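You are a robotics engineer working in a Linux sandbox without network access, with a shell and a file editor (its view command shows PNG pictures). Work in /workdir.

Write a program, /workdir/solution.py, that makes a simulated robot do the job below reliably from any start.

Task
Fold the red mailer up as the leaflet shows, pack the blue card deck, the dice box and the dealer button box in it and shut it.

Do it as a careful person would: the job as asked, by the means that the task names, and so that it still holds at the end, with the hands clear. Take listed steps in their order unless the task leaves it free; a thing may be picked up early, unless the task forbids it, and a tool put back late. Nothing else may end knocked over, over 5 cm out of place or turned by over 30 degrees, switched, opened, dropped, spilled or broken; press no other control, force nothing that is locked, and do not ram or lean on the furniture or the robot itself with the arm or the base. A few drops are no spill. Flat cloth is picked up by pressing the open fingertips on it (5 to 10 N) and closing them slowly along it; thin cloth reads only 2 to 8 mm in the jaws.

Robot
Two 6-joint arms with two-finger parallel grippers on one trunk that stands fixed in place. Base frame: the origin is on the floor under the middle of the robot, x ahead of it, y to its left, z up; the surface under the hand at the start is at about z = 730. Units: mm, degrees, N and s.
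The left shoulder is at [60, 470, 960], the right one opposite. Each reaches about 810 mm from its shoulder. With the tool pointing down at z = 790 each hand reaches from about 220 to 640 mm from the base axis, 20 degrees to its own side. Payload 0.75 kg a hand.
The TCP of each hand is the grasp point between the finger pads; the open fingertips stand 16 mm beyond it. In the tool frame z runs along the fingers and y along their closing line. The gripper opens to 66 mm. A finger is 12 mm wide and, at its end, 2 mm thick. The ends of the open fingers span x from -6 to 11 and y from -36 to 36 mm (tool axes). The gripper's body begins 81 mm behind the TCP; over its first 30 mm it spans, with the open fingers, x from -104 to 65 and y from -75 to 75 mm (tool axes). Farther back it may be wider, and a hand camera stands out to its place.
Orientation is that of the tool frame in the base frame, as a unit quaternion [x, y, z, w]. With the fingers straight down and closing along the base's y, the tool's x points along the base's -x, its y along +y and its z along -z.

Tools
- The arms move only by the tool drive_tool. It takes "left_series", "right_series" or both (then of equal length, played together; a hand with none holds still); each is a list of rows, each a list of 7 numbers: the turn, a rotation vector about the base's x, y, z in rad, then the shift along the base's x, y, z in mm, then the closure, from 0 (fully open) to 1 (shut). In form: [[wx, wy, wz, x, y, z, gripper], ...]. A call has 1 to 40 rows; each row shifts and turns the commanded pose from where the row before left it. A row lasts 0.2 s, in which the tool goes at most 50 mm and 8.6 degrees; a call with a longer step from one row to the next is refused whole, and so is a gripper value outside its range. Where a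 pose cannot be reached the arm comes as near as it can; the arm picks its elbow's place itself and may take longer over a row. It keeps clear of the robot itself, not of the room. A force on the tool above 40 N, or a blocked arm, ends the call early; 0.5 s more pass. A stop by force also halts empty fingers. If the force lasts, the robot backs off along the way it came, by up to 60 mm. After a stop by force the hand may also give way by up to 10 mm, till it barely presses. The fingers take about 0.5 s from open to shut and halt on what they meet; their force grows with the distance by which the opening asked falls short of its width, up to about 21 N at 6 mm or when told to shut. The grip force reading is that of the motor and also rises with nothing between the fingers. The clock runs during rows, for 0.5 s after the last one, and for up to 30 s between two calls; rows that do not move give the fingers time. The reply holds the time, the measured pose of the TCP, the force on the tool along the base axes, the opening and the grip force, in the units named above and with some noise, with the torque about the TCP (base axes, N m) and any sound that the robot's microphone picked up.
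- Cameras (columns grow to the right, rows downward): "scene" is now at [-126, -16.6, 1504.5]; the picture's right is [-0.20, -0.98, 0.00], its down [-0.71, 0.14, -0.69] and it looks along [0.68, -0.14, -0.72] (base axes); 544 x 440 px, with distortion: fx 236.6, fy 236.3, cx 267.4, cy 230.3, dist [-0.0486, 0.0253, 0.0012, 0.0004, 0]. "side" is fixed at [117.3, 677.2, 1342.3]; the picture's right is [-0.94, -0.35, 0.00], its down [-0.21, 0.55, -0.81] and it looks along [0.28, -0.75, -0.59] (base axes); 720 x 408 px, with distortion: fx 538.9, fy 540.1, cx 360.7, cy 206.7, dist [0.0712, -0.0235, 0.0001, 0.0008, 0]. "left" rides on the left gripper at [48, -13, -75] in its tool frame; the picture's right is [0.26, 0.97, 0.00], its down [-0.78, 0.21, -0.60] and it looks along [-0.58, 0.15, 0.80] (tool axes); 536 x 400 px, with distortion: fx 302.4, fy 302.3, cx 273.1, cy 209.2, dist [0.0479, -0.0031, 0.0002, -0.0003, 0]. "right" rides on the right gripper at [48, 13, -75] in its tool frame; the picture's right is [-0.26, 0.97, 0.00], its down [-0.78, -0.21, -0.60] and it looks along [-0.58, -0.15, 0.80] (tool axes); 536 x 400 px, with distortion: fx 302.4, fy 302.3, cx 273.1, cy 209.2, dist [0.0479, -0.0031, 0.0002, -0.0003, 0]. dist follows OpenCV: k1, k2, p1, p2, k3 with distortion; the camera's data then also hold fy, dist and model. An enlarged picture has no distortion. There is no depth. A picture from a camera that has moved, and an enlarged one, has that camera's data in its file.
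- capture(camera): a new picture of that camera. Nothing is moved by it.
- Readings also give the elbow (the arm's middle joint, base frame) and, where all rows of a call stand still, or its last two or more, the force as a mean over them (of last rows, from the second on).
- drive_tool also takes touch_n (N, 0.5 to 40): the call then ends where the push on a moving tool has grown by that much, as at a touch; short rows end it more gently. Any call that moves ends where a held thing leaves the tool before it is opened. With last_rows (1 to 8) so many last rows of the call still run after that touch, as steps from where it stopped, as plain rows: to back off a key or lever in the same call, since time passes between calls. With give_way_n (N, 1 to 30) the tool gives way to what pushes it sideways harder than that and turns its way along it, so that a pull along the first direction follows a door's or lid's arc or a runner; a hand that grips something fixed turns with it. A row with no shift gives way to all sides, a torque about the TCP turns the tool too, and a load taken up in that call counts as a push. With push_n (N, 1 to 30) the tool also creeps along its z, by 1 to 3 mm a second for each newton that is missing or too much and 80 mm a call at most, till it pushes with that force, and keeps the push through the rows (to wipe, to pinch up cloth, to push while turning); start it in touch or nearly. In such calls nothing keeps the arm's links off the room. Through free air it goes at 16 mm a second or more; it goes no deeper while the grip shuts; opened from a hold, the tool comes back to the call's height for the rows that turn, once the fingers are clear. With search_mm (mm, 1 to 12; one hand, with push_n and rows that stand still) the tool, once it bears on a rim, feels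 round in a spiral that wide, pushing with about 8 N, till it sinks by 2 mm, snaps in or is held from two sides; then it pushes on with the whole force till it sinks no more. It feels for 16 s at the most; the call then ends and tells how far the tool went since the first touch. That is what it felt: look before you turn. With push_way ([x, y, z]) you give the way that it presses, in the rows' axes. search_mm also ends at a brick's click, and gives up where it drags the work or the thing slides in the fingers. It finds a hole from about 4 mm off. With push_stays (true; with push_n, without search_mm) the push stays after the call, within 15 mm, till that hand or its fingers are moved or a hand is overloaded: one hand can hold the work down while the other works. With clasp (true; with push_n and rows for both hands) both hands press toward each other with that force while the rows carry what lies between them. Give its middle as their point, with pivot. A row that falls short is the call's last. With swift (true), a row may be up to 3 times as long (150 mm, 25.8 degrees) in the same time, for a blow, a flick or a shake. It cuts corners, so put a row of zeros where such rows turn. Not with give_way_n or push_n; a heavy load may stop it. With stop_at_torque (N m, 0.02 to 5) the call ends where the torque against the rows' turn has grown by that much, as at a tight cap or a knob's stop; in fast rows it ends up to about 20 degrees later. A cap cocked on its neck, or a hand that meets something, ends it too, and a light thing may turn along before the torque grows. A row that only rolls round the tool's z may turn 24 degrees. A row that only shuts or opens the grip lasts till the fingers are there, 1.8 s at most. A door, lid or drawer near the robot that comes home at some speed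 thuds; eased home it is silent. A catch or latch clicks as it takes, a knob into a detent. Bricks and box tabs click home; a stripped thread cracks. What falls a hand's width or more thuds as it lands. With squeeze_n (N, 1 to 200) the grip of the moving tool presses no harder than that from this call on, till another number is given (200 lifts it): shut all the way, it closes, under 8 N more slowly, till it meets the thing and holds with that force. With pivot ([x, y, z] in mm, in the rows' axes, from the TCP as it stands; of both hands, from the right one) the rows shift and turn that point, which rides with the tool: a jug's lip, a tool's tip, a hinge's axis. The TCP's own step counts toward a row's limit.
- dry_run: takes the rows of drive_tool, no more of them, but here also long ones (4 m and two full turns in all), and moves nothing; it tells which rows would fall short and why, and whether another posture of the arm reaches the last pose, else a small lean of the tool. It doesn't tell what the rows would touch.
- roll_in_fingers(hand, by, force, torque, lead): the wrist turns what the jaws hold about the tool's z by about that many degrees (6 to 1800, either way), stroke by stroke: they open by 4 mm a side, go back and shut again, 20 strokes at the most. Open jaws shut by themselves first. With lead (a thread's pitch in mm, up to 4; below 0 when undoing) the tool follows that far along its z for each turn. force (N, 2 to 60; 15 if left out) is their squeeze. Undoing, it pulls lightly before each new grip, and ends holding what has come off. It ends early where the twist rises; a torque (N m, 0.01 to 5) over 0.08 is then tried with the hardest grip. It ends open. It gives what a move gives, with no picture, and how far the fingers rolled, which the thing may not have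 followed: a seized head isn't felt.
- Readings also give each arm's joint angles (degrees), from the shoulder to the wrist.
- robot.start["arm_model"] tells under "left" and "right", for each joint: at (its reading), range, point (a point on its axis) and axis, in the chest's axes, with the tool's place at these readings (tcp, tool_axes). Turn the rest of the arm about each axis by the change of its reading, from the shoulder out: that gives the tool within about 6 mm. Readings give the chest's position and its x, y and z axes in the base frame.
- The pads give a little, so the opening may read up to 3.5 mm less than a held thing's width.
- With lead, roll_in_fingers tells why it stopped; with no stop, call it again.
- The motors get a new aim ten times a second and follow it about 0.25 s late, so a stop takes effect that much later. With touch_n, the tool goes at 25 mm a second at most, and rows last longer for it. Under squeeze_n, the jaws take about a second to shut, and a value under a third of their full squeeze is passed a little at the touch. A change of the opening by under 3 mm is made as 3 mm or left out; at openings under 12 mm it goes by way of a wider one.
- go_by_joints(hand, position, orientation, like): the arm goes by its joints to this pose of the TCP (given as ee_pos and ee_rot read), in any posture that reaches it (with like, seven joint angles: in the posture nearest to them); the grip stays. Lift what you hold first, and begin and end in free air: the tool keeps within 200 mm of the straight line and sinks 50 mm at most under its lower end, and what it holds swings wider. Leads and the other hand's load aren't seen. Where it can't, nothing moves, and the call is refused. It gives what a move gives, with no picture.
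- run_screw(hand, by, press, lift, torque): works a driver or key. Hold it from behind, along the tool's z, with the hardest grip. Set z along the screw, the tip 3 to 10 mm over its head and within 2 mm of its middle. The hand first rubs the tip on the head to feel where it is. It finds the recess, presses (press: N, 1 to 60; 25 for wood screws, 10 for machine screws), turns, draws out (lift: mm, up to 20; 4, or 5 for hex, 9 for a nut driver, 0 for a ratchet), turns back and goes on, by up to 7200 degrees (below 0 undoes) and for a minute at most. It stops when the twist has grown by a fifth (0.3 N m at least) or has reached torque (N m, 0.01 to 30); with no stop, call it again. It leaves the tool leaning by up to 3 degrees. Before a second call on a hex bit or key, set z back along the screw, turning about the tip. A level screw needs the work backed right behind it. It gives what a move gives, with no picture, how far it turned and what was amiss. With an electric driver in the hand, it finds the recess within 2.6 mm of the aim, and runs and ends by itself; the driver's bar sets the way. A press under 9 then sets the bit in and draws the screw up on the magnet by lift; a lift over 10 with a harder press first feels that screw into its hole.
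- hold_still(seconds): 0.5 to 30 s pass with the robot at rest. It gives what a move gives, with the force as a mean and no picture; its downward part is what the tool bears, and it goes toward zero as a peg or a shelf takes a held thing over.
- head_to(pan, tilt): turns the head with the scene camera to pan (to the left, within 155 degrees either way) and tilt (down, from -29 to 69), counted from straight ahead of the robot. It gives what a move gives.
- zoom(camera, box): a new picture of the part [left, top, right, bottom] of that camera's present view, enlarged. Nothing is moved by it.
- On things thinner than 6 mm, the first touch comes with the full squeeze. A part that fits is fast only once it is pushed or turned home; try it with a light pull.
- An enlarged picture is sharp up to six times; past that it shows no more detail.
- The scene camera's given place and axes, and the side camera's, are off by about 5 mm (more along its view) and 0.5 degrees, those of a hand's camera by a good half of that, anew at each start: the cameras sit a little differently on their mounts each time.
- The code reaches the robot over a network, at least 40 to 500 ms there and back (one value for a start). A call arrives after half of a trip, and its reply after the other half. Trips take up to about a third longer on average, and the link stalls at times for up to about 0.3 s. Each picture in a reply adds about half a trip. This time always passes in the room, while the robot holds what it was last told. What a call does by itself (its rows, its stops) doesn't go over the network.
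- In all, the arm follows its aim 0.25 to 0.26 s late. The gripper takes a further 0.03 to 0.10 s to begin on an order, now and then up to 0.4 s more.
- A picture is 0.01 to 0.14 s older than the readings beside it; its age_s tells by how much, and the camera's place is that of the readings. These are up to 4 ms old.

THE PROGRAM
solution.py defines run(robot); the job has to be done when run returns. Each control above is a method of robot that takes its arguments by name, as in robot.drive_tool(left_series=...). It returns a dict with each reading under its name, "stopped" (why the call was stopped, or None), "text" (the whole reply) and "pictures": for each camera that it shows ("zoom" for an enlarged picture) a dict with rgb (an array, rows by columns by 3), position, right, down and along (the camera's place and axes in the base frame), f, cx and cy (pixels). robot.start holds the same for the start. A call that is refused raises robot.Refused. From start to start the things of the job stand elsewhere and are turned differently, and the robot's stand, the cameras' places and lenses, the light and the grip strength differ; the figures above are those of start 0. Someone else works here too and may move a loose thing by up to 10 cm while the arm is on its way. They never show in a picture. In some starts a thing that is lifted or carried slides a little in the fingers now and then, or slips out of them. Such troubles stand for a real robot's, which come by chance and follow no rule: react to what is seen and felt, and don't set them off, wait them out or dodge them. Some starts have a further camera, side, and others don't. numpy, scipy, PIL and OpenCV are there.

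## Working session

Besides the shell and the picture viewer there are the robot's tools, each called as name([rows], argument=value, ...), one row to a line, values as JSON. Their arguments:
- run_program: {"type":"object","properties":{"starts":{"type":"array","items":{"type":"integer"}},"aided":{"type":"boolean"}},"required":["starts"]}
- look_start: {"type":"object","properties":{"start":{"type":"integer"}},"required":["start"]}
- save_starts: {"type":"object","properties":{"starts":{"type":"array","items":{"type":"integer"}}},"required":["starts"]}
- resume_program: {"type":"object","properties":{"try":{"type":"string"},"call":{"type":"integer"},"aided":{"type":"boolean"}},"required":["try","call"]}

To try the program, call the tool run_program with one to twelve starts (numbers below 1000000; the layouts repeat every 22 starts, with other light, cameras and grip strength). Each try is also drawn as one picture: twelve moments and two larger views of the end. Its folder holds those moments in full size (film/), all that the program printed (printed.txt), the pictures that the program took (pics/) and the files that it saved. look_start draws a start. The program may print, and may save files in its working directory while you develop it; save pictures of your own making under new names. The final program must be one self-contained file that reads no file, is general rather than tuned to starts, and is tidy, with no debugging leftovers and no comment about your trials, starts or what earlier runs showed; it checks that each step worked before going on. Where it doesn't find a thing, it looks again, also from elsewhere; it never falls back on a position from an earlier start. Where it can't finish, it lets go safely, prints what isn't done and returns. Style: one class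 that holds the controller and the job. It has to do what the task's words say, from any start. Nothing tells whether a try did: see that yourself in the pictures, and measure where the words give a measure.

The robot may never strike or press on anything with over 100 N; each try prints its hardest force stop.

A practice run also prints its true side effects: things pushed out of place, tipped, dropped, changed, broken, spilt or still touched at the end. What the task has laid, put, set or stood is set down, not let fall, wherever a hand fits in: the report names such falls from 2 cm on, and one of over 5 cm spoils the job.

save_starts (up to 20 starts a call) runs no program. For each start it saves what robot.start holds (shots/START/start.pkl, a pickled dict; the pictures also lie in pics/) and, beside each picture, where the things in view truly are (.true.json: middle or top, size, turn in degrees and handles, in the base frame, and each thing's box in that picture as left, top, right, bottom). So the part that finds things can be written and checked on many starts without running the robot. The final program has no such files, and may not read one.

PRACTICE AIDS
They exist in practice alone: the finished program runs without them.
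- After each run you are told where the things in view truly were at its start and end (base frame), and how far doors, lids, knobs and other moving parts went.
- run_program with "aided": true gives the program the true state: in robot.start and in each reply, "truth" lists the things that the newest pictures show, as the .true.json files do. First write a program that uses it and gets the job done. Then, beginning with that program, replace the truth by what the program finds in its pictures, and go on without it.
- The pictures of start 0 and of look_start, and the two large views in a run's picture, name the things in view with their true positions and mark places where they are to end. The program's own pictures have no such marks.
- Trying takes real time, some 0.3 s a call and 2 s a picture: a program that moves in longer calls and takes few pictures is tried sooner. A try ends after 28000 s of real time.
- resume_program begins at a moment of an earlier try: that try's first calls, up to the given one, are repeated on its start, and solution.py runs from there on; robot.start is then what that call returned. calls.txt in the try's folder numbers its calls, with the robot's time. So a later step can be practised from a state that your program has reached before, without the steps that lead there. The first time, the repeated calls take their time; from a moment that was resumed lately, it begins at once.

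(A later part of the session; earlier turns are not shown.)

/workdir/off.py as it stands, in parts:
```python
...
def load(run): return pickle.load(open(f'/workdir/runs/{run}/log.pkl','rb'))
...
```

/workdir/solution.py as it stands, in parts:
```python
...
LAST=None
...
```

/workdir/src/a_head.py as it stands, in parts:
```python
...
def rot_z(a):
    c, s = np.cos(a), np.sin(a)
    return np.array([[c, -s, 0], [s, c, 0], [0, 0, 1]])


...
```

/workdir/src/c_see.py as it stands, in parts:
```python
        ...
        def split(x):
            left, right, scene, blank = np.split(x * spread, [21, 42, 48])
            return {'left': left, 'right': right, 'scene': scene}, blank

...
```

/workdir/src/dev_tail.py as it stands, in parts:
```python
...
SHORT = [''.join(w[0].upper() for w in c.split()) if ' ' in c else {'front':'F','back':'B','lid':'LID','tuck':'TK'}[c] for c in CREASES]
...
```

run_program(starts=[0,3], aided=true)

```text
start 0: the program ran to its end; ended at 594 s after 249 calls; force stops 0; side effects: none; picture: runs/051_start0/film.png
truly, at the start (base frame, mm): red mailer middle [312.0, -46.0, 731.0], turned -83.0 degrees; blue card deck middle [551.0, 270.0, 739.0], turned -101.0 degrees; red mailer inside top [316.0, -45.0, 733.0], turned -83.0 degrees; dice box middle [527.0, -207.0, 739.0], turned 27.0 degrees; dealer button box middle [532.0, -305.0, 738.0], turned 78.0 degrees; red mailer left back ear middle [388.0, 86.0, 731.0], turned to 0.0 degrees (shut 90.0, open 0.0); red mailer left outer wall middle [295.0, 86.0, 731.0], turned to -0.0 degrees (shut 90.0, open 0.0); red mailer left wall top middle [291.0, 123.0, 731.0], turned to 0.0 degrees (shut 90.0, open 0.0); red mailer left inner wall middle [286.0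, 159.0, 731.0], turned to 0.0 degrees (shut 90.0, open 0.0); red mailer back wall middle [404.0, -34.0, 731.0], turned to -0.0 degrees (shut 90.0, open 0.0); red mailer left front ear middle [206.0, 63.0, 731.0], turned to -0.0 degrees (shut 90.0, open 0.0); red mailer left lid wing middle [481.0, 89.0, 731.0], turned to 0.0 degrees (shut 90.0, open 0.0); red mailer right inner wall middle [338.0, -251.0, 731.0], turned to 0.0 degrees (shut 90.0, open 0.0); red mailer right wall top middle [333.0, -214.0, 731.0], turned to 0.0 degrees (shut 90.0, open 0.0); red mailer right back ear middle [418.0, -154.0, 731.0], turned to 0.0 degrees (shut 90.0, open 0.0); red mailer right outer wall middle [329.0, -177.0, 731.0], turned to -0.0 degrees (shut 90.0, open 0.0)
truly, at the end (base frame, mm): red mailer middle [357.0, 4.0, 731.0], turned -90.0 degrees; blue card deck middle [542.0, 400.0, 739.0], turned -90.0 degrees; red mailer inside top [361.0, 4.0, 733.0], turned -90.0 degrees; dice box middle [537.0, -424.0, 739.0], turned -1.0 degrees; dealer button box middle [539.0, -543.0, 738.0], turned 90.0 degrees; red mailer left inner wall middle [358.0, 211.0, 732.0], turned to 0.0 degrees (shut 90.0, open 0.0); red mailer right inner wall middle [356.0, -203.0, 732.0], turned to -0.1 degrees (shut 90.0, open 0.0); red mailer left wall top middle [358.0, 174.0, 732.0], turned to 0.4 degrees (shut 90.0, open 0.0); red mailer right wall top middle [357.0, -166.0, 732.0], turned to 0.2 degrees (shut 90.0, open 0.0); red mailer left outer wall middle [358.0, 136.0, 732.0], turned to 0.0 degrees (shut 90.0, open 0.0); red mailer left front ear middle [310.0, 102.0, 772.0], turned to 83.6 degrees (shut 90.0, open 0.0); red mailer right outer wall middle [357.0, -129.0, 732.0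], turned to 0.3 degrees (shut 90.0, open 0.0); red mailer right front ear middle [309.0, -93.0, 772.0], turned to 84.3 degrees (shut 90.0, open 0.0); red mailer left back ear middle [413.0, 103.0, 773.0], turned to 80.2 degrees (shut 90.0, open 0.0); red mailer left lid wing middle [494.0, 116.0, 830.0], turned to 0.3 degrees (shut 90.0, open 0.0); red mailer right back ear middle [412.0, -95.0, 773.0], turned to 82.4 degrees (shut 90.0, open 0.0)
truly, parts that move: red mailer left back ear turns from 90 (shut) to 0 (open) degrees: 0 at the start, -20.6 to 154.2 on the way, 80.2 at the end; red mailer left outer wall turns from 90 (shut) to 0 (open) degrees: -0 at the start, -0 to 0.2 on the way, 0 at the end; red mailer left wall top turns from 90 (shut) to 0 (open) degrees: 0 at the start, 0 to 0.4 on the way, 0.4 at the end; red mailer left inner wall turns from 90 (shut) to 0 (open) degrees: 0 at the start, 0 to 0 on the way, 0 at the end; red mailer back wall turns from 90 (shut) to 0 (open) degrees: -0 at the start, -0.1 to 144.9 on the way, 56.4 at the end; red mailer left front ear turns from 90 (shut) to 0 (open) degrees: -0 at the start, -23.4 to 160.5 on the way, 83.6 at the end; red mailer left lid wing turns from 90 (shut) to 0 (open) degrees: 0 at the start, 0 to 0.4 on the way, 0.3 at the end; red mailer right inner wall turns from 90 (shut) to 0 (open) degrees: 0 at the start, -0.1 to 0 on the way, -0.1 at the end

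start 3: the program ran to its end; ended at 276 s after 167 calls; force stops 0; side effects: none; picture: runs/051_start3/film.png
truly, at the start (base frame, mm): red mailer middle [261.0, -151.0, 731.0], turned -108.0 degrees; blue card deck middle [435.0, 97.0, 739.0], turned 102.0 degrees; red mailer inside top [265.0, -153.0, 733.0], turned -108.0 degrees; dice box middle [556.0, -379.0, 739.0], turned 164.0 degrees; dealer button box middle [379.0, -431.0, 738.0], turned 155.0 degrees; red mailer left outer wall middle [302.0, -26.0, 731.0], turned to -0.0 degrees (shut 90.0, open 0.0); red mailer left wall top middle [314.0, 10.0, 731.0], turned to 0.0 degrees (shut 90.0, open 0.0); red mailer left front ear middle [212.0, -8.0, 731.0], turned to -0.0 degrees (shut 90.0, open 0.0); red mailer left inner wall middle [325.0, 45.0, 731.0], turned to 0.0 degrees (shut 90.0, open 0.0); red mailer left back ear middle [386.0, -65.0, 731.0], turned to 0.0 degrees (shut 90.0, open 0.0); red mailer front wall middle [173.0, -123.0, 731.0], turned to 0.0 degrees (shut 90.0, open 0.0); red mailer back wall middle [349.0, -180.0, 731.0], turned to -0.0 degrees (shut 90.0, open 0.0); red mailer left lid wing middle [471.0, -102.0, 731.0], turned to 0.0 degrees (shut 90.0, open 0.0); red mailer lid middle [436.0, -209.0, 731.0], turned to -0.0 degrees (shut 90.0, open 0.0); red mailer right outer wall middle [220.0, -277.0, 731.0], turned to -0.0 degrees (shut 90.0, open 0.0); red mailer right lid wing middle [401.0, -316.0, 731.0], turned to 0.0 degrees (shut 90.0, open 0.0)
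truly, at the end (base frame, mm): red mailer middle [263.0, -156.0, 732.0], turned -108.0 degrees; blue card deck middle [536.0, 403.0, 739.0], turned 90.0 degrees; red mailer inside top [266.0, -157.0, 733.0], turned -108.0 degrees; dice box middle [556.0, -379.0, 739.0], turned 164.0 degrees; dealer button box middle [538.0, -478.0, 738.0], turned -180.0 degrees; red mailer right back ear middle [313.0, -299.0, 732.0], turned to 0.0 degrees (shut 90.0, open 0.0); red mailer right inner wall middle [200.0, -353.0, 732.0], turned to -0.0 degrees (shut 90.0, open 0.0); red mailer right wall top middle [211.0, -318.0, 732.0], turned to 0.9 degrees (shut 90.0, open 0.0); red mailer right outer wall middle [223.0, -282.0, 732.0], turned to -0.0 degrees (shut 90.0, open 0.0); red mailer right lid wing middle [405.0, -319.0, 732.0], turned to 0.0 degrees (shut 90.0, open 0.0); red mailer back wall middle [351.0, -184.0, 732.0], turned to -0.0 degrees (shut 90.0, open 0.0); red mailer lid middle [438.0, -211.0, 732.0], turned to 0.0 degrees (shut 90.0, open 0.0); red mailer tuck flap middle [522.0, -238.0, 732.0], turned to -0.0 degrees (shut 90.0, open 0.0); red mailer front wall middle [174.0, -128.0, 732.0], turned to 0.0 degrees (shut 90.0, open 0.0); red mailer left back ear middle [387.0, -68.0, 732.0], turned to 0.0 degrees (shut 90.0, open 0.0); red mailer left lid wing middle [473.0, -104.0, 732.0], turned to 0.0 degrees (shut 90.0, open 0.0)
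truly, parts that move: red mailer left outer wall turns from 90 (shut) to 0 (open) degrees: -0 at the start, -0 to -0 on the way, 0 at the end; red mailer left wall top turns from 90 (shut) to 0 (open) degrees: 0 at the start, 0 to 0 on the way, -0 at the end; red mailer left front ear turns from 90 (shut) to 0 (open) degrees: -0 at the start, -0 to -0 on the way, -0 at the end; red mailer left inner wall turns from 90 (shut) to 0 (open) degrees: 0 at the start, 0 to 0 on the way, -0 at the end; red mailer left back ear turns from 90 (shut) to 0 (open) degrees: 0 at the start, 0 to 0 on the way, 0 at the end; red mailer front wall turns from 90 (shut) to 0 (open) degrees: 0 at the start, 0 to 0 on the way, 0 at the end; red mailer back wall turns from 90 (shut) to 0 (open) degrees: -0 at the start, -0 to -0 on the way, -0 at the end; red mailer left lid wing turns from 90 (shut) to 0 (open) degrees: 0 at the start, 0 to 0 on the way, 0 at the end
FAILED 2 RuntimeError: no attempt worked
```

```bash
cd /workdir; for s in 0 3; do grep -v -e '^left \[' -e '^right \[' -e '^scene \[' -e found runs/051_start$s/say.txt | cut -c1-190; done
```

```text
== 0 finding the mailer call 0 real 0
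blank True [313.7 -46.7   7.3] true [312. -46.   7.]
no sighting right 37
blank True [314.3 -46.6   7.4] true [312. -46.   7.]
== 1 clearing the table call 37 real 52
== 2 turning the blank call 98 real 116
  99 t194 look turn_blank [0.98] [314.1 -46.7   7.4] err [ 2.1 -0.7  0.4] 
 101 t201 look hover [0.97] [314.1 -46.8   7.4] err [ 2.1 -0.8  0.4] 
 107 t217 look turn_blank [0.99] [342.8 -15.8  52.9] err [ 1.8 -0.8 -0.1] 
 109 t221 look hover [0.97] [342.6 -15.6  52.8] err [ 1.6 -0.6 -0.2] 
 116 t236 look turn_blank [0.0, 0.95] [363.3  -4.   73.1] err [ 1.3 -1.   0.1] 
 118 t242 look hover [0.95] [363.5  -3.6  73. ] err [ 1.5 -0.6  0. ] 
 124 t254 look turn_blank [0.92] [352.2 -18.5  88.3] err [ 1.2 -1.5  0.3] B=1
== 3 the front wall call 124 real 153
 125 t254 look fold_front [0.94] [352.  -18.5  88.3] err [ 1.  -1.5  0.3] B=1 LFE=10(+10)
 127 t260 look hover [0.91] [351.8 -18.6  88.3] err [ 0.8 -1.6  0.3] B=1 LFE=10(+10)
 137 t285 look crease_flap [0.82] [352.3 -19.8  88.3] err [ 0.3 -1.8  0.3] F=13 B=1 LFE=10(+10)
 153 t321 look fold_front [0.94] [353.2 -19.1  88. ] err [ 0.2 -1.1 -0. ] F=77 B=1 LFE=-9 RFE=-8
== 4 the back wall call 153 real 190
 154 t321 look fold_back [0.94] [353.3 -18.8  87.9] err [ 0.3 -0.8 -0.1] F=76 LFE=-9 RFE=-8
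 156 t328 look hover [0.94] [353.7 -18.7  87.9] err [ 0.7 -0.7 -0.1] F=76 LFE=-9 RFE=-8
 170 t364 look crease_flap [0.96] [354.5 -20.6  87. ] err [ 0.5 -0.6  0. ] F=48(-4) TK=4 LFE=-3(+3) LW=1 RFE=-3(+3)
 179 t387 look crease_flap [0.96] [355.  -21.8  86.5] err [ 1.   0.2 -0.5] F=49(-3) TK=8 LFE=-4 LW=1 RFE=-3(+3)
 187 t408 look fold_back [0.88] [356.3 -21.3  86.4] err [ 1.3  0.7 -0.6] F=48(-4) B=36 TK=10 LFE=-4 LW=1 RFE=-3(+3)
 198 t441 look fold_back [0.85] [358.  -22.   86.7] err [ 3.  -1.  -0.3] F=59 B=70 LID=-10 TK=10 LFE=-7 LBE=-7 RFE=-7 RBE=-9
== 5 turning the mailer back call 198 real 261
 199 t441 look square_up [0.86] [358.2 -22.1  86.7] err [ 3.2 -1.1 -0.3] F=59 B=70 LID=-10 TK=10 LFE=-7 LBE=-7 RFE=-7 RBE=-9
 201 t448 look hover [0.8] [358.5 -21.8  86.7] err [ 3.5 -0.8 -0.3] F=58 B=70 LID=-10 TK=10 LFE=-8 LBE=-6 RFE=-7 RBE=-9
 208 t466 look square_up [0.92] [357.9   3.1   1. ] err [ 1.9 -0.9 -0. ] F=77 B=65 LID=-10 TK=10 LFE=-5 LBE=-8 RFE=-6 RBE=-9
== 6 the ears call 208 real 272
 209 t466 look fold_ears [0.93] [358.    3.2   0.9] err [ 2.  -0.8 -0.1] F=77 B=66 LID=-10 TK=9 LFE=-5 LBE=-8 RFE=-6 RBE=-9
 211 t472 look hover [0.92] [357.8   3.3   0.9] err [ 1.8 -0.7 -0.1] F=77 B=65 LID=-10 TK=9 LFE=-5 LBE=-9 RFE=-6 RBE=-9
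 225 t520 look fold_ears [0.7] [359.2   3.3  -0. ] err [ 2.2 -0.7 -0. ] F=65 B=53 LID=-4 TK=6 LFE=83 LBE=82 RFE=100(+106) RBE=-7
 227 t526 look hover [0.85] [358.9   3.2  -0.1] err [ 1.9 -0.8 -0.1] F=64 B=52(-4) LID=-3(+7) TK=0(-9) LFE=84 LBE=79 RFE=112(+118) RBE=-9
 237 t557 look fold_ears [0.89] [358.7   3.6  -0.1] err [ 1.7 -0.4 -0.1] F=64 B=53 LID=-3 LFE=84 LBE=82 RFE=-6 RBE=84
 239 t563 look hover [0.9] [358.8   3.6  -0.1] err [ 1.8 -0.4 -0.1] F=64 B=53(-4) LID=-3(+7) TK=1(-8) LFE=84 LBE=79 RFE=-5 RBE=84
 249 t593 look fold_ears [0.92] [359.2   3.   -0. ] err [ 2.2 -1.  -0. ] F=68 B=53 LID=-5 LFE=83 LBE=82 RFE=85 RBE=84
== END call 249 real 335
== 0 finding the mailer call 0 real 0
no sighting left 37
blank True [ 265.  -157.   -18.2] true [ 261. -151.  -18.]
no sighting left 37
blank True [ 265.  -157.   -18.2] true [ 261. -151.  -18.]
== 1 clearing the table call 37 real 48
== 2 turning the blank call 76 real 89
  77 t134 look turn_blank [0.99] [ 264.9 -157.1  -18.2] err [ 3.9 -6.1 -0.2] 
  !! 78 goto 551 ['left hand out of reach, approached as far as the arm can: row 24 (row 24: joint 2 at its end (1 is at the shoulder); short by 21.0 mm and 0.0 degrees)']
  79 t141 look hover [0.98] [ 264.6 -157.1  -18.3] err [ 3.6 -6.1 -0.3] 
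  !! 80 slide 890 ['left hand out of reach, approached as far as the arm can: row 2 (row 2: joint 2 at its end (1 is at the shoulder); short by 5.0 mm and 1.0 degrees)']
  !! 81 slide 891 ['left hand out of reach, approached as far as the arm can: row 1 (row 1: joint 2 at its end (1 is at the shoulder); short by 9.0 mm and 1.0 degrees)']
  86 t151 look turn_blank [0.0, 0.99] [ 264.8 -158.5  -18.1] err [ 3.8 -5.5 -0.1] 
  !! 87 goto 551 ['left hand out of reach, approached as far as the arm can: row 19 (row 19: joint 2 at its end (1 is at the shoulder); short by 11.0 mm and 0.0 degrees)']
  88 t156 look hover [0.98] [ 264.7 -158.5  -18.1] err [ 3.7 -5.5 -0.1] 
  !! 89 slide 890 ['left hand out of reach, approached as far as the arm can: row 3 (row 3: joint 2 at its end (1 is at the shoulder); short by 6.0 mm and 0.0 degrees)']
  !! 90 slide 891 ['left hand out of reach, approached as far as the arm can: row 2 (row 2: joint 2 at its end (1 is at the shoulder); short by 15.0 mm and 1.0 degrees)']
  95 t166 look turn_blank [0.0, 0.99] [ 265.3 -158.1  -18.1] err [ 4.3 -6.1 -0.1] 
  !! 96 goto 551 ['left hand out of reach, approached as far as the arm can: row 19 (row 19: joint 2 at its end (1 is at the shoulder); short by 11.0 mm and 0.0 degrees)']
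  97 t171 look hover [0.97] [ 265.4 -158.1  -18.1] err [ 4.4 -6.1 -0.1] 
  !! 98 slide 890 ['left hand out of reach, approached as far as the arm can: row 2 (row 2: joint 2 at its end (1 is at the shoulder); short by 6.0 mm and 0.0 degrees)']
  !! 99 slide 891 ['left hand out of reach, approached as far as the arm can: row 1 (row 1: joint 2 at its end (1 is at the shoulder); short by 11.0 mm and 1.0 degrees)']
 104 t180 look turn_blank [0.0, 0.99] [ 265.2 -159.3  -18. ] err [ 4.2 -5.3  0. ] 
  !! 105 goto 551 ['left hand out of reach, approached as far as the arm can: row 19 (row 19: joint 2 at its end (1 is at the shoulder); short by 11.0 mm and 0.0 degrees)']
 106 t186 look hover [0.97] [ 265.1 -159.5  -18. ] err [ 4.1 -5.5  0. ] 
  !! 107 slide 890 ['left hand out of reach, approached as far as the arm can: row 2 (row 2: joint 2 at its end (1 is at the shoulder); short by 6.0 mm and 0.0 degrees)']
  !! 108 slide 891 ['left hand out of reach, approached as far as the arm can: row 1 (row 1: joint 2 at its end (1 is at the shoulder); short by 10.0 mm and 1.0 degrees)']
 113 t195 look turn_blank [0.0, 0.99] [ 265.9 -158.6  -18. ] err [ 3.9 -5.6 -0. ] 
  !! 114 goto 551 ['left hand out of reach, approached as far as the arm can: row 19 (row 19: joint 2 at its end (1 is at the shoulder); short by 11.0 mm and 0.0 degrees)']
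 115 t200 look hover [0.98] [ 265.8 -158.8  -18. ] err [ 3.8 -5.8  0. ] 
  !! 116 slide 890 ['left hand out of reach, approached as far as the arm can: row 2 (row 2: joint 2 at its end (1 is at the shoulder); short by 5.0 mm and 0.0 degrees)']
  !! 117 slide 891 ['left hand out of reach, approached as far as the arm can: row 1 (row 1: joint 2 at its end (1 is at the shoulder); short by 10.0 mm and 1.0 degrees)']
 122 t209 look turn_blank [0.0, 0.99] [ 265.8 -160.2  -17.8] err [ 3.8 -5.2  0.2] 
  !! 123 goto 551 ['left hand out of reach, approached as far as the arm can: row 19 (row 19: joint 2 at its end (1 is at the shoulder); short by 21.0 mm and 0.0 degrees)']
 124 t214 look hover [0.98] [ 265.8 -160.1  -17.9] err [ 3.8 -5.1  0.1] 
  !! 125 slide 890 ['left hand out of reach, approached as far as the arm can: row 3 (row 3: joint 2 at its end (1 is at the shoulder); short by 6.0 mm and 0.0 degrees)']
  !! 126 slide 891 ['left hand out of reach, approached as far as the arm can: row 1 (row 1: joint 2 at its end (1 is at the shoulder); short by 12.0 mm and 1.0 degrees)']
 131 t224 look turn_blank [0.0, 0.98] [ 266.4 -159.1  -17.8] err [ 3.4 -5.1  0.2] 
  !! 132 goto 551 ['left hand out of reach, approached as far as the arm can: row 20 (row 20: joint 2 at its end (1 is at the shoulder); short by 22.0 mm and 0.0 degrees)']
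 133 t229 look hover [0.98] [ 266.3 -159.2  -17.8] err [ 3.3 -5.2  0.2] 
  !! 134 slide 890 ['left hand out of reach, approached as far as the arm can: row 2 (row 2: joint 2 at its end (1 is at the shoulder); short by 6.0 mm and 0.0 degrees)']
  !! 135 slide 891 ['left hand out of reach, approached as far as the arm can: row 1 (row 1: joint 2 at its end (1 is at the shoulder); short by 9.0 mm and 1.0 degrees)']
 140 t238 look turn_blank [0.0, 0.99] [ 266.4 -161.3  -17.6] err [ 3.4 -5.3  0.4] 
  !! 141 goto 551 ["right hand out of reach, approached as far as the arm can: row 9 (row 9: the arm would meet the robot's body; short by 8.0 mm and 0.0 degrees)"]
 142 t242 look hover [0.98] [ 266.3 -161.3  -17.6] err [ 3.3 -5.3  0.4] 
  !! 143 slide 890 ["right hand out of reach, approached as far as the arm can: row 1 (row 1: the arm would meet the robot's body; short by 7.0 mm and 1.0 degrees)"]
  !! 144 slide 890 ["right hand out of reach, approached as far as the arm can: row 1 (row 1: the arm would meet the robot's body; short by 20.0 mm and 1.0 degrees)"]
  !! 145 slide 891 ["right hand out of reach, approached as far as the arm can: row 1 (row 1: the arm would meet the robot's body; short by 7.0 mm and 0.0 degrees)"]
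 150 t250 look turn_blank [0.0, 0.99] [ 266.4 -161.3  -17.6] err [ 3.4 -5.3  0.4] 
  !! 151 goto 551 ["right hand out of reach, approached as far as the arm can: row 9 (row 9: the arm would meet the robot's body; short by 4.0 mm and 0.0 degrees)"]
 152 t254 look hover [0.98] [ 266.3 -161.3  -17.6] err [ 3.3 -5.3  0.4] 
  !! 153 slide 890 ["right hand out of reach, approached as far as the arm can: row 1 (row 1: the arm would meet the robot's body; short by 7.0 mm and 0.0 degrees)"]
  !! 154 slide 890 ["right hand out of reach, approached as far as the arm can: row 1 (row 1: the arm would meet the robot's body; short by 19.0 mm and 0.0 degrees)"]
  !! 155 slide 891 ["right hand out of reach, approached as far as the arm can: row 1 (row 1: the arm would meet the robot's body; short by 8.0 mm and 0.0 degrees)"]
 160 t262 look turn_blank [0.0, 0.99] [ 266.3 -161.2  -17.6] err [ 3.3 -5.2  0.4] 
  !! 161 goto 551 ['left hand out of reach, approached as far as the arm can: row 19 (row 19: joint 2 at its end (1 is at the shoulder); short by 11.0 mm and 0.0 degrees)']
 162 t267 look hover [0.98] [ 266.5 -161.3  -17.7] err [ 3.5 -5.3  0.3] 
  !! 163 slide 890 ["right hand out of reach, approached as far as the arm can: row 1 (row 1: the arm would meet the robot's body; short by 7.0 mm and 0.0 degrees)"]
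  !! 164 slide 891 ['left hand out of reach, approached as far as the arm can: row 1 (row 1: joint 2 at its end (1 is at the shoulder); short by 22.0 mm and 2.0 degrees)', "right hand out of
FAILED Traceback (most recent call last):
  File "solution.py", line 1264, in work
    s.persist(step)
    ~~~~~~~~~^^^^^^
  File "solution.py", line 1171, in persist
    raise RuntimeError('no attempt worked')
RuntimeError: no attempt worked
```

```bash
cd /workdir; cat > lg.py <<'E'
"""lg.py RUN FIRST LAST [creases]"""
from off import *
a,b=int(sys.argv[2]),int(sys.argv[3]); want=sys.argv[4].split(',') if len(sys.argv)>4 else None
I=lambda v:','.join(f'{x:.0f}' for x in v); last=None; box=None
for l in load(sys.argv[1]):
    if l[0]!='move': continue
    x=l[5]; last=x.copy() if last is None else last
    if a<=l[1]<=b:
        o=f'{l[1]} {l[2]}'
        if np.isfinite(x[0]) and (box is None or np.abs(x[:3]-box).max()>1.5): o+=f' box {I(x[:3])}'; box=x[:3]
        o+=' '+' '.join(f'{n}={v:.0f}' for n,v,w in zip(SHORT,x[3:],last[3:]) if np.isfinite(v) and ((n in want) if want else not abs(v-w)<2))
        for h,(tip,miss,F,w,q,moved) in l[7].items():
            if moved: o+=f' | {h[0]} {I(tip)} m {I(miss)} F {I(F@rot_z(np.radians(l[6][2])))} w{w:.0f}'
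        print(o)
    last=np.where(np.isfinite(x),x,last)
E
python lg.py 051_start0 128 207
```

```text
128 hold_floor box 351,-17,88  | l 3,-28,17 m -1,-0,2 F 5,7,4 w0
129 hold_floor  | l 3,-28,2 m -1,-0,-1 F 8,5,27 w0
130 lift_edge  | r -101,28,40 m -1,-2,2 F -1,1,2 w66
131 lift_edge  | r -102,31,10 m -2,1,-1 F -4,2,4 w66
132 lift_edge  | r -100,30,10 m 0,-0,-1 F -1,0,-1 w66
133 lift_edge  | r -94,28,1 m -1,-2,-2 F -19,6,10 w66
134 lift_edge F=35 | r -84,29,28 m -2,-2,-3 F -21,7,5 w66
135 lift_edge F=12 | r -107,28,73 m 3,-2,1 F 10,-5,-3 w66
136 retire  | r -379,39,184 m 4,-1,0 F 3,-7,-1 w66
138 fold_front  | r -123,41,62 m 2,-1,-0 F -3,4,4 w66
139 fold_front  | r -119,41,34 m 1,-1,1 F -3,3,5 w66
140 fold_front  | r -93,42,32 m 0,-0,-1 F -6,4,5 w66
141 sweep F=26 | l 4,-29,2 m -1,-1,-1 F 4,2,25 w0 | r -89,43,46 m 2,1,1 F 1,-3,-11 w66
142 sweep F=36 | l 4,-27,2 m -1,0,-2 F 5,1,26 w0 | r -83,43,56 m 2,1,-1 F -4,-0,-12 w66
143 sweep F=56 | l 4,-27,1 m -1,0,-2 F 8,3,26 w0 | r -70,42,69 m 1,0,-2 F -4,-1,-12 w66
144 sweep F=76 | l 4,-28,1 m -1,-0,-2 F 5,1,26 w0 | r -56,43,71 m 1,1,-1 F -5,0,-7 w51
145 sweep F=97 | l 4,-28,1 m -1,-0,-2 F 9,5,26 w0 | r -41,43,68 m 3,1,1 F -10,5,5 w33
146 sweep F=115 | l 4,-28,1 m -1,-0,-2 F 8,3,26 w0 | r -23,42,62 m 3,-0,-0 F -10,5,3 w33
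147 sweep F=132 | l 4,-28,1 m -1,-1,-2 F 7,3,25 w0 | r -7,42,52 m 2,-0,0 F -9,3,5 w33
148 sweep F=146 LFE=-23 RFE=-23 | l 4,-28,2 m -1,-1,-1 F 10,7,25 w0 | r 2,41,40 m 0,-1,1 F -14,6,10 w33
149 fold_front F=77 LFE=-8 RFE=-8 | l 4,-28,2 m -1,-1,-1 F 7,6,27 w0 | r -94,41,140 m 1,-1,-2 F 6,-5,-5 w54
150 release box 353,-18,88  | l 6,-28,111 m 1,-0,-4 F 0,1,-6 w0
151 release  | r -130,42,176 m 2,-0,-0 F 6,-5,-4 w54
152 retire  | l 416,63,186 m -2,-1,2 F -3,-7,-0 w0 | r -383,40,187 m -2,-1,3 F 0,-4,1 w54
155 hold_floor  | r -24,1,117 m 0,1,2 F -11,7,-0 w0
157 hold_floor  | r -21,-2,15 m 3,-2,0 F -1,1,2 w0
158 hold_floor  | r -24,-0,11 m 0,-0,-4 F 10,-5,-5 w0
159 hold_floor  | r -25,-2,16 m -1,-2,1 F 11,-8,-5 w0
160 hold_floor  | r -25,3,1 m -1,3,-2 F -6,4,22 w0
161 fold_back F=52 LFE=-6 RFE=-6 | r -26,3,2 m -2,3,-1 F 3,-4,14 w0
162 lift_edge  | l 279,-0,37 m 2,-0,-2 F -0,-1,3 w65
163 lift_edge  | l 276,1,12 m -1,1,1 F -1,-1,3 w65
164 lift_edge  | l 277,0,9 m 0,0,-2 F 4,6,3 w65
165 lift_edge  | l 276,0,12 m -1,0,0 F -1,-2,-6 w65
166 lift_edge  | l 270,-0,0 m 0,-0,-3 F 11,3,5 w66
167 lift_edge box 354,-20,87 LID=9 TK=18 | l 263,-4,31 m 12,-4,-5 F 19,8,5 w66
168 lift_edge LID=-0 TK=3 | l 287,-2,82 m 0,-2,1 F -5,-8,-4 w65
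169 retire  | l 416,65,186 m -0,-3,2 F -3,-6,-1 w65
171 lift_edge  | l 277,-3,40 m 0,-3,2 F -0,-2,3 w65
172 lift_edge  | l 278,1,11 m 1,1,-0 F -1,-1,4 w65
173 lift_edge  | l 276,2,11 m -1,1,-1 F 4,8,2 w65
174 lift_edge  | l 276,-1,12 m -1,-1,0 F 2,4,-0 w65
175 lift_edge  | l 269,2,-0 m 0,2,-4 F 13,5,5 w66
176 lift_edge box 354,-22,87 LID=7 TK=24 | l 264,-1,27 m 13,-1,-8 F 20,9,6 w66
177 lift_edge LID=0 TK=8 | l 289,-2,79 m 2,-2,-1 F -4,-7,-4 w65
178 retire  | l 415,75,182 m -3,-2,-2 F -2,-6,0 w65
180 raise_lid  | l 301,0,56 m -0,0,-3 F 1,5,5 w65
181 raise_lid  | l 297,0,29 m 1,0,-2 F -0,4,5 w65
182 raise_lid  | l 296,-1,32 m 0,-1,0 F 0,-1,-6 w65
183 raise_lid  | l 266,-1,30 m 2,-1,0 F 3,5,3 w66
184 sweep B=26 LID=12 | l 218,-1,154 m 1,-1,2 F 1,1,-7 w66 | r -26,2,2 m -5,1,-1 F -4,2,17 w0
185 sweep B=86 | l 25,1,244 m 0,1,1 F 8,7,-0 w66 | r -26,2,2 m -5,1,-1 F -4,1,18 w0
186 raise_lid B=36 LID=1 | l 303,-3,139 m -0,-2,0 F -1,-1,-2 w65
188 push_back_wall  | l 221,1,92 m 1,1,-0 F 1,4,4 w0
189 sweep B=76 | l 84,-1,97 m -2,-1,2 F 5,5,4 w0 | r -26,3,2 m -5,1,-1 F -3,2,17 w0
190 sweep B=108 | l 39,-1,63 m -2,-0,4 F 3,1,-3 w0 | r -26,4,2 m -4,2,-1 F -5,-1,15 w0
191 sweep B=125 | l 22,-1,54 m -2,-0,3 F 9,6,5 w0 | r -26,4,2 m -4,2,-1 F -4,0,18 w0
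192 sweep B=136 LID=-14 LBE=-2 RBE=-2 | l 13,-1,46 m -1,-1,5 F 13,8,11 w0 | r -26,3,2 m -4,1,-1 F -6,-1,15 w0
193 sweep B=145 LID=-29 LBE=-21 RBE=-21 | l 6,-1,38 m -1,-1,7 F 17,9,16 w0 | r -26,4,2 m -4,2,-1 F -4,-0,17 w0
194 push_back_wall B=71 LID=-10 LBE=-8 RBE=-8 | l 246,-1,104 m -1,-0,2 F -2,-6,-6 w0 | r -26,3,2 m -4,1,-0 F -3,1,19 w0
195 release  | l 293,-0,117 m -2,0,1 F -1,-0,-7 w0
196 release F=60 | r -20,6,113 m 2,3,-2 F 1,-0,-5 w0
197 retire  | l 415,81,185 m -1,-1,1 F 0,-7,1 w0 | r -382,34,185 m -1,1,1 F 4,-6,-1 w0
200 carry_box  | r -66,-23,108 m 2,2,2 F -8,6,1 w46
202 carry_box  | r -93,-27,81 m -2,-2,0 F 7,-7,-5 w46
203 carry_box  | r -74,-24,40 m 0,1,-1 F -6,6,4 w46
204 carry_box box 355,-18,87 F=66 | r -73,-24,40 m 2,1,-0 F -6,5,3 w2
205 carry_box box 356,4,1 F=88 | r -60,-24,45 m -1,1,2 F -4,-11,2 w2
206 release F=77 | r -66,-24,100 m -3,1,-2 F 0,-0,-4 w40
207 retire  | r -56,-401,186 m 2,-1,2 F 6,2,-0 w40
```

```bash
cd /workdir; grep -A6 '^class Lid' runs/046_start0/solution.py; grep -B1 -A3 'def side' runs/046_start0/solution.py | head -0; grep -A14 'def wing(h)' runs/046_start0/solution.py | diff - <(grep -A14 'def wing(h)' old/e37.py); cat runs/048_start0/printed.txt | cut -c1-210 | grep -v '^   ' | head -24; grep -h -o 'Lid(72.*\|L(92.*18.*' runs/04[23]_start0/solution.py runs/03[89]_start0/solution.py | head
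```

```text
class Lid:
    def __init__(l,s,L=-8): l.s,l.L=s,L
    def ang(l,**k): return {'back':89.3,'lid':l.L,**k}
    def side(l,h,v,n,g,f=0,S=62,finger=0):
        sg=SIDE[h]; return l.s.on('lid',l.ang(),(127+S,sg*v,n),(0,-sg,0),(0,0,-sg),g,(0,-sg*finger*33*(1-g),16),f)
    def wing(l,h,W,r=35,g=0,f=0):
        a=np.radians(W); return l.side(h,87+r*np.cos(a)+2.5*np.sin(a),r*np.sin(a)-2.5*np.cos(a),g,f,finger=1)
pinched    t=856 box [369.0, 7.0, 731.0] 2 tilt 0 l:[ 69.5  56.3 143.9] F[ 9.  -6.3  0.2] w7 r:[-59.1   0.7  38.9] F[-0.1 -0.7 20.3] w2  B=90.8 F=90.2 LI=86.0 LID=-11.2 LO=89.6 LT=93.4 LW=172.0 RI=95.7 RO=89.6 
lid50      t=868 box [370.0, 7.0, 731.0] 3 tilt 0 l:[ -1.8  55.6 116.2] F[ 1.1 -1.9  7. ] w7 r:[-123.   -32.   127.3] F[ 3.3  9.3 -2.8] w0  B=91.1 F=90.2 LI=86.0 LID=48.2 LO=89.6 LT=93.4 LW=172.0 RI=95.7 RT=83.
tuck95     t=872 box [370.0, 7.0, 731.0] 3 tilt 0 l:[ -2.8  56.6 114.5] F[ 0.3 -2.1  7. ] w7 r:[-49.2  21.7 112.4] F[-6.1 -9.4  3.4] w0  B=91.1 F=90.2 LI=86.0 LID=49.7 LO=89.6 LT=93.4 LW=172.0 RI=95.7 RT=83.6 R
tuck118    t=874 box [380.0, 12.0, 731.0] 7 tilt 0 l:[  2.9  60.1 114.4] F[ 3.  -1.3  5.6] w7 r:[-37.4  25.8 106.9] F[ -9.3 -10.5   3.9] w0  B=91.1 F=90.2 LI=86.0 LID=50.2 LO=89.6 LT=93.4 LW=172.0 RI=95.7 RT=83
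lid56      t=876 box [385.0, 13.0, 731.0] 8 tilt 0 l:[  3.3  60.5 107.9] F[ 4.2 -1.   6.5] w6 r:[-36.1  23.1  97.9] F[-1.2  0.5  4.4] w0  B=91.1 F=90.2 LI=86.0 LID=55.6 LO=89.6 LT=93.4 LW=172.0 RI=95.7 RT=83.6 
lid62      t=878 box [386.0, 14.0, 731.0] 9 tilt 0 l:[ -0.6  61.7 101.1] F[ 5.3 -4.   4.9] w6 r:[-38.7  23.3  88. ] F[-1.3  1.3  4.3] w0  B=91.1 F=90.2 LI=86.0 LID=61.1 LO=89.6 LT=93.4 LW=172.0 RI=95.7 RT=83.6 
lid67      t=880 box [387.0, 16.0, 731.0] 9 tilt 0 l:[-2.5 63.  95.5] F[ 4.4 -0.2  5.5] w6 r:[-41.6  20.7  79.3] F[-2.3  0.7  3.7] w0  B=91.1 F=90.2 LI=86.0 LID=66.2 LO=89.6 LT=93.4 LW=172.0 RI=95.7 RT=83.6 RW=
B off      t=882 box [386.0, 16.0, 731.0] 9 tilt 0 l:[-3.1 62.8 94.7] F[3.8 1.1 6.8] w6 r:[-73.7  24.8  81.7] F[ 3.7 10.8 -5. ] w0  B=91.1 F=89.7 LI=86.0 LID=66.4 LO=89.6 LT=93.3 LW=172.0 RI=95.7 RO=89.6 RT=83.
on top     t=888 box [386.0, 16.0, 731.0] 9 tilt 0 l:[-5.  62.4 91.7] F[ 3.2 -1.2  1.6] w7 r:[-25.4   2.  110.1] F[3.7 3.6 7.4] w0  B=91.1 F=89.4 LI=86.0 LID=69.4 LO=89.6 LT=93.3 LW=172.0 RI=95.7 RO=89.6 RT=83.
A off      t=892 box [386.0, 17.0, 731.0] 9 tilt 0 l:[ -7.4 170.8  99.6] F[ 2.9 -2.7 -7.3] w17 r:[-26.1   2.  107.7] F[1.  0.2 4.8] w0  B=91.1 F=89.4 LI=86.1 LID=70.3 LO=89.6 LT=93.3 LW=119.5 RI=95.7 RO=89.6 RT
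press74    t=894 box [386.0, 16.0, 731.0] 9 tilt 0 l:[ -8.  170.4 100. ] F[ 2.9 -3.9 -8. ] w17 r:[-32.9   0.6  95.2] F[1.5 0.5 4.5] w0  B=91.1 F=89.4 LI=86.1 LID=76.9 LO=89.6 LT=93.3 LW=103.3 RI=95.7 RO=89.6 RT
press81    t=896 box [386.0, 16.0, 731.0] 9 tilt 0 l:[ -8.3 170.6 100.4] F[ 1.6 -2.6 -7.8] w17 r:[-35.7  -0.1  82.4] F[ 0.9 -0.2  3.9] w0  B=91.1 F=89.4 LI=86.1 LID=83.3 LO=89.6 LT=93.3 LW=103.3 RI=95.7 RO=89.6
press87    t=898 box [386.0, 16.0, 731.0] 9 tilt 0 l:[ -8.3 170.6 100.4] F[ 2.  -2.5 -6.7] w17 r:[-36.1  -0.9  72.7] F[1.5 0.4 4.5] w0  B=91.1 F=89.2 LI=86.1 LID=88.2 LO=89.6 LT=93.3 LW=103.3 RI=95.7 RO=89.6 RT
press90    t=899 box [386.0, 16.0, 731.0] 9 tilt 0 l:[ -8.3 170.6 100.4] F[ 1.2 -2.5 -6.4] w17 r:[-37.4  -1.6  66.6] F[1.3 0.4 8.4] w0  B=91.1 F=89.2 LI=86.1 LID=91.2 LO=89.6 LT=93.3 LW=103.2 RI=95.7 RO=89.6 RT
press90    t=900 box [386.0, 16.0, 731.0] 9 tilt 0 l:[ -7.8 171.1 100.4] F[ 1.4 -3.  -6.6] w17 r:[-36.9  -1.5  66.6] F[ 4.2  4.4 15.9] w0  B=91.1 F=89.2 LI=86.1 LID=91.2 LO=89.6 LT=93.3 LW=103.2 RI=95.7 RO=89.6
end        t=904 box [386.0, 16.0, 731.0] 9 tilt 0 l:[ -8.1 171.3 100.8] F[ 1.4 -1.3 -4.9] w17 r:[-37.    1.4 129.2] F[ 1.1  2.9 -4.1] w0  B=91.1 F=89.2 LI=86.1 LID=91.2 LO=89.6 LT=93.3 LW=103.2 RI=95.7 RO=89.6
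end        t=913 box [386.0, 16.0, 731.0] 9 tilt 0 l:[ -8.4 171.4 101.5] F[ 1.4 -1.6 -5.2] w17 r:[ -48.8 -247.3  148.1] F[ 6.2  5.1 -1.9] w0  B=91.1 F=89.2 LFE=89.5 LI=86.1 LID=91.2 LO=89.6 LT=93.3 LW=103.2 RFE
Lid(72,1)],right=[R.T(83,24,0,.65,-1,0,16)]); s.st('pre')
Lid(72,1),Lid(72,.3)],rest=2); s.move(left=[Lid(190,.3),s.at((0,260,130),lean(10,-90),(0,1,0),0)]); s.st('let go'); s.state(ignore=[f'{a} {b}' for a in SIDE for b in('back ear','front ear','outer','top','inner')],**ang); s.truth_box()
```

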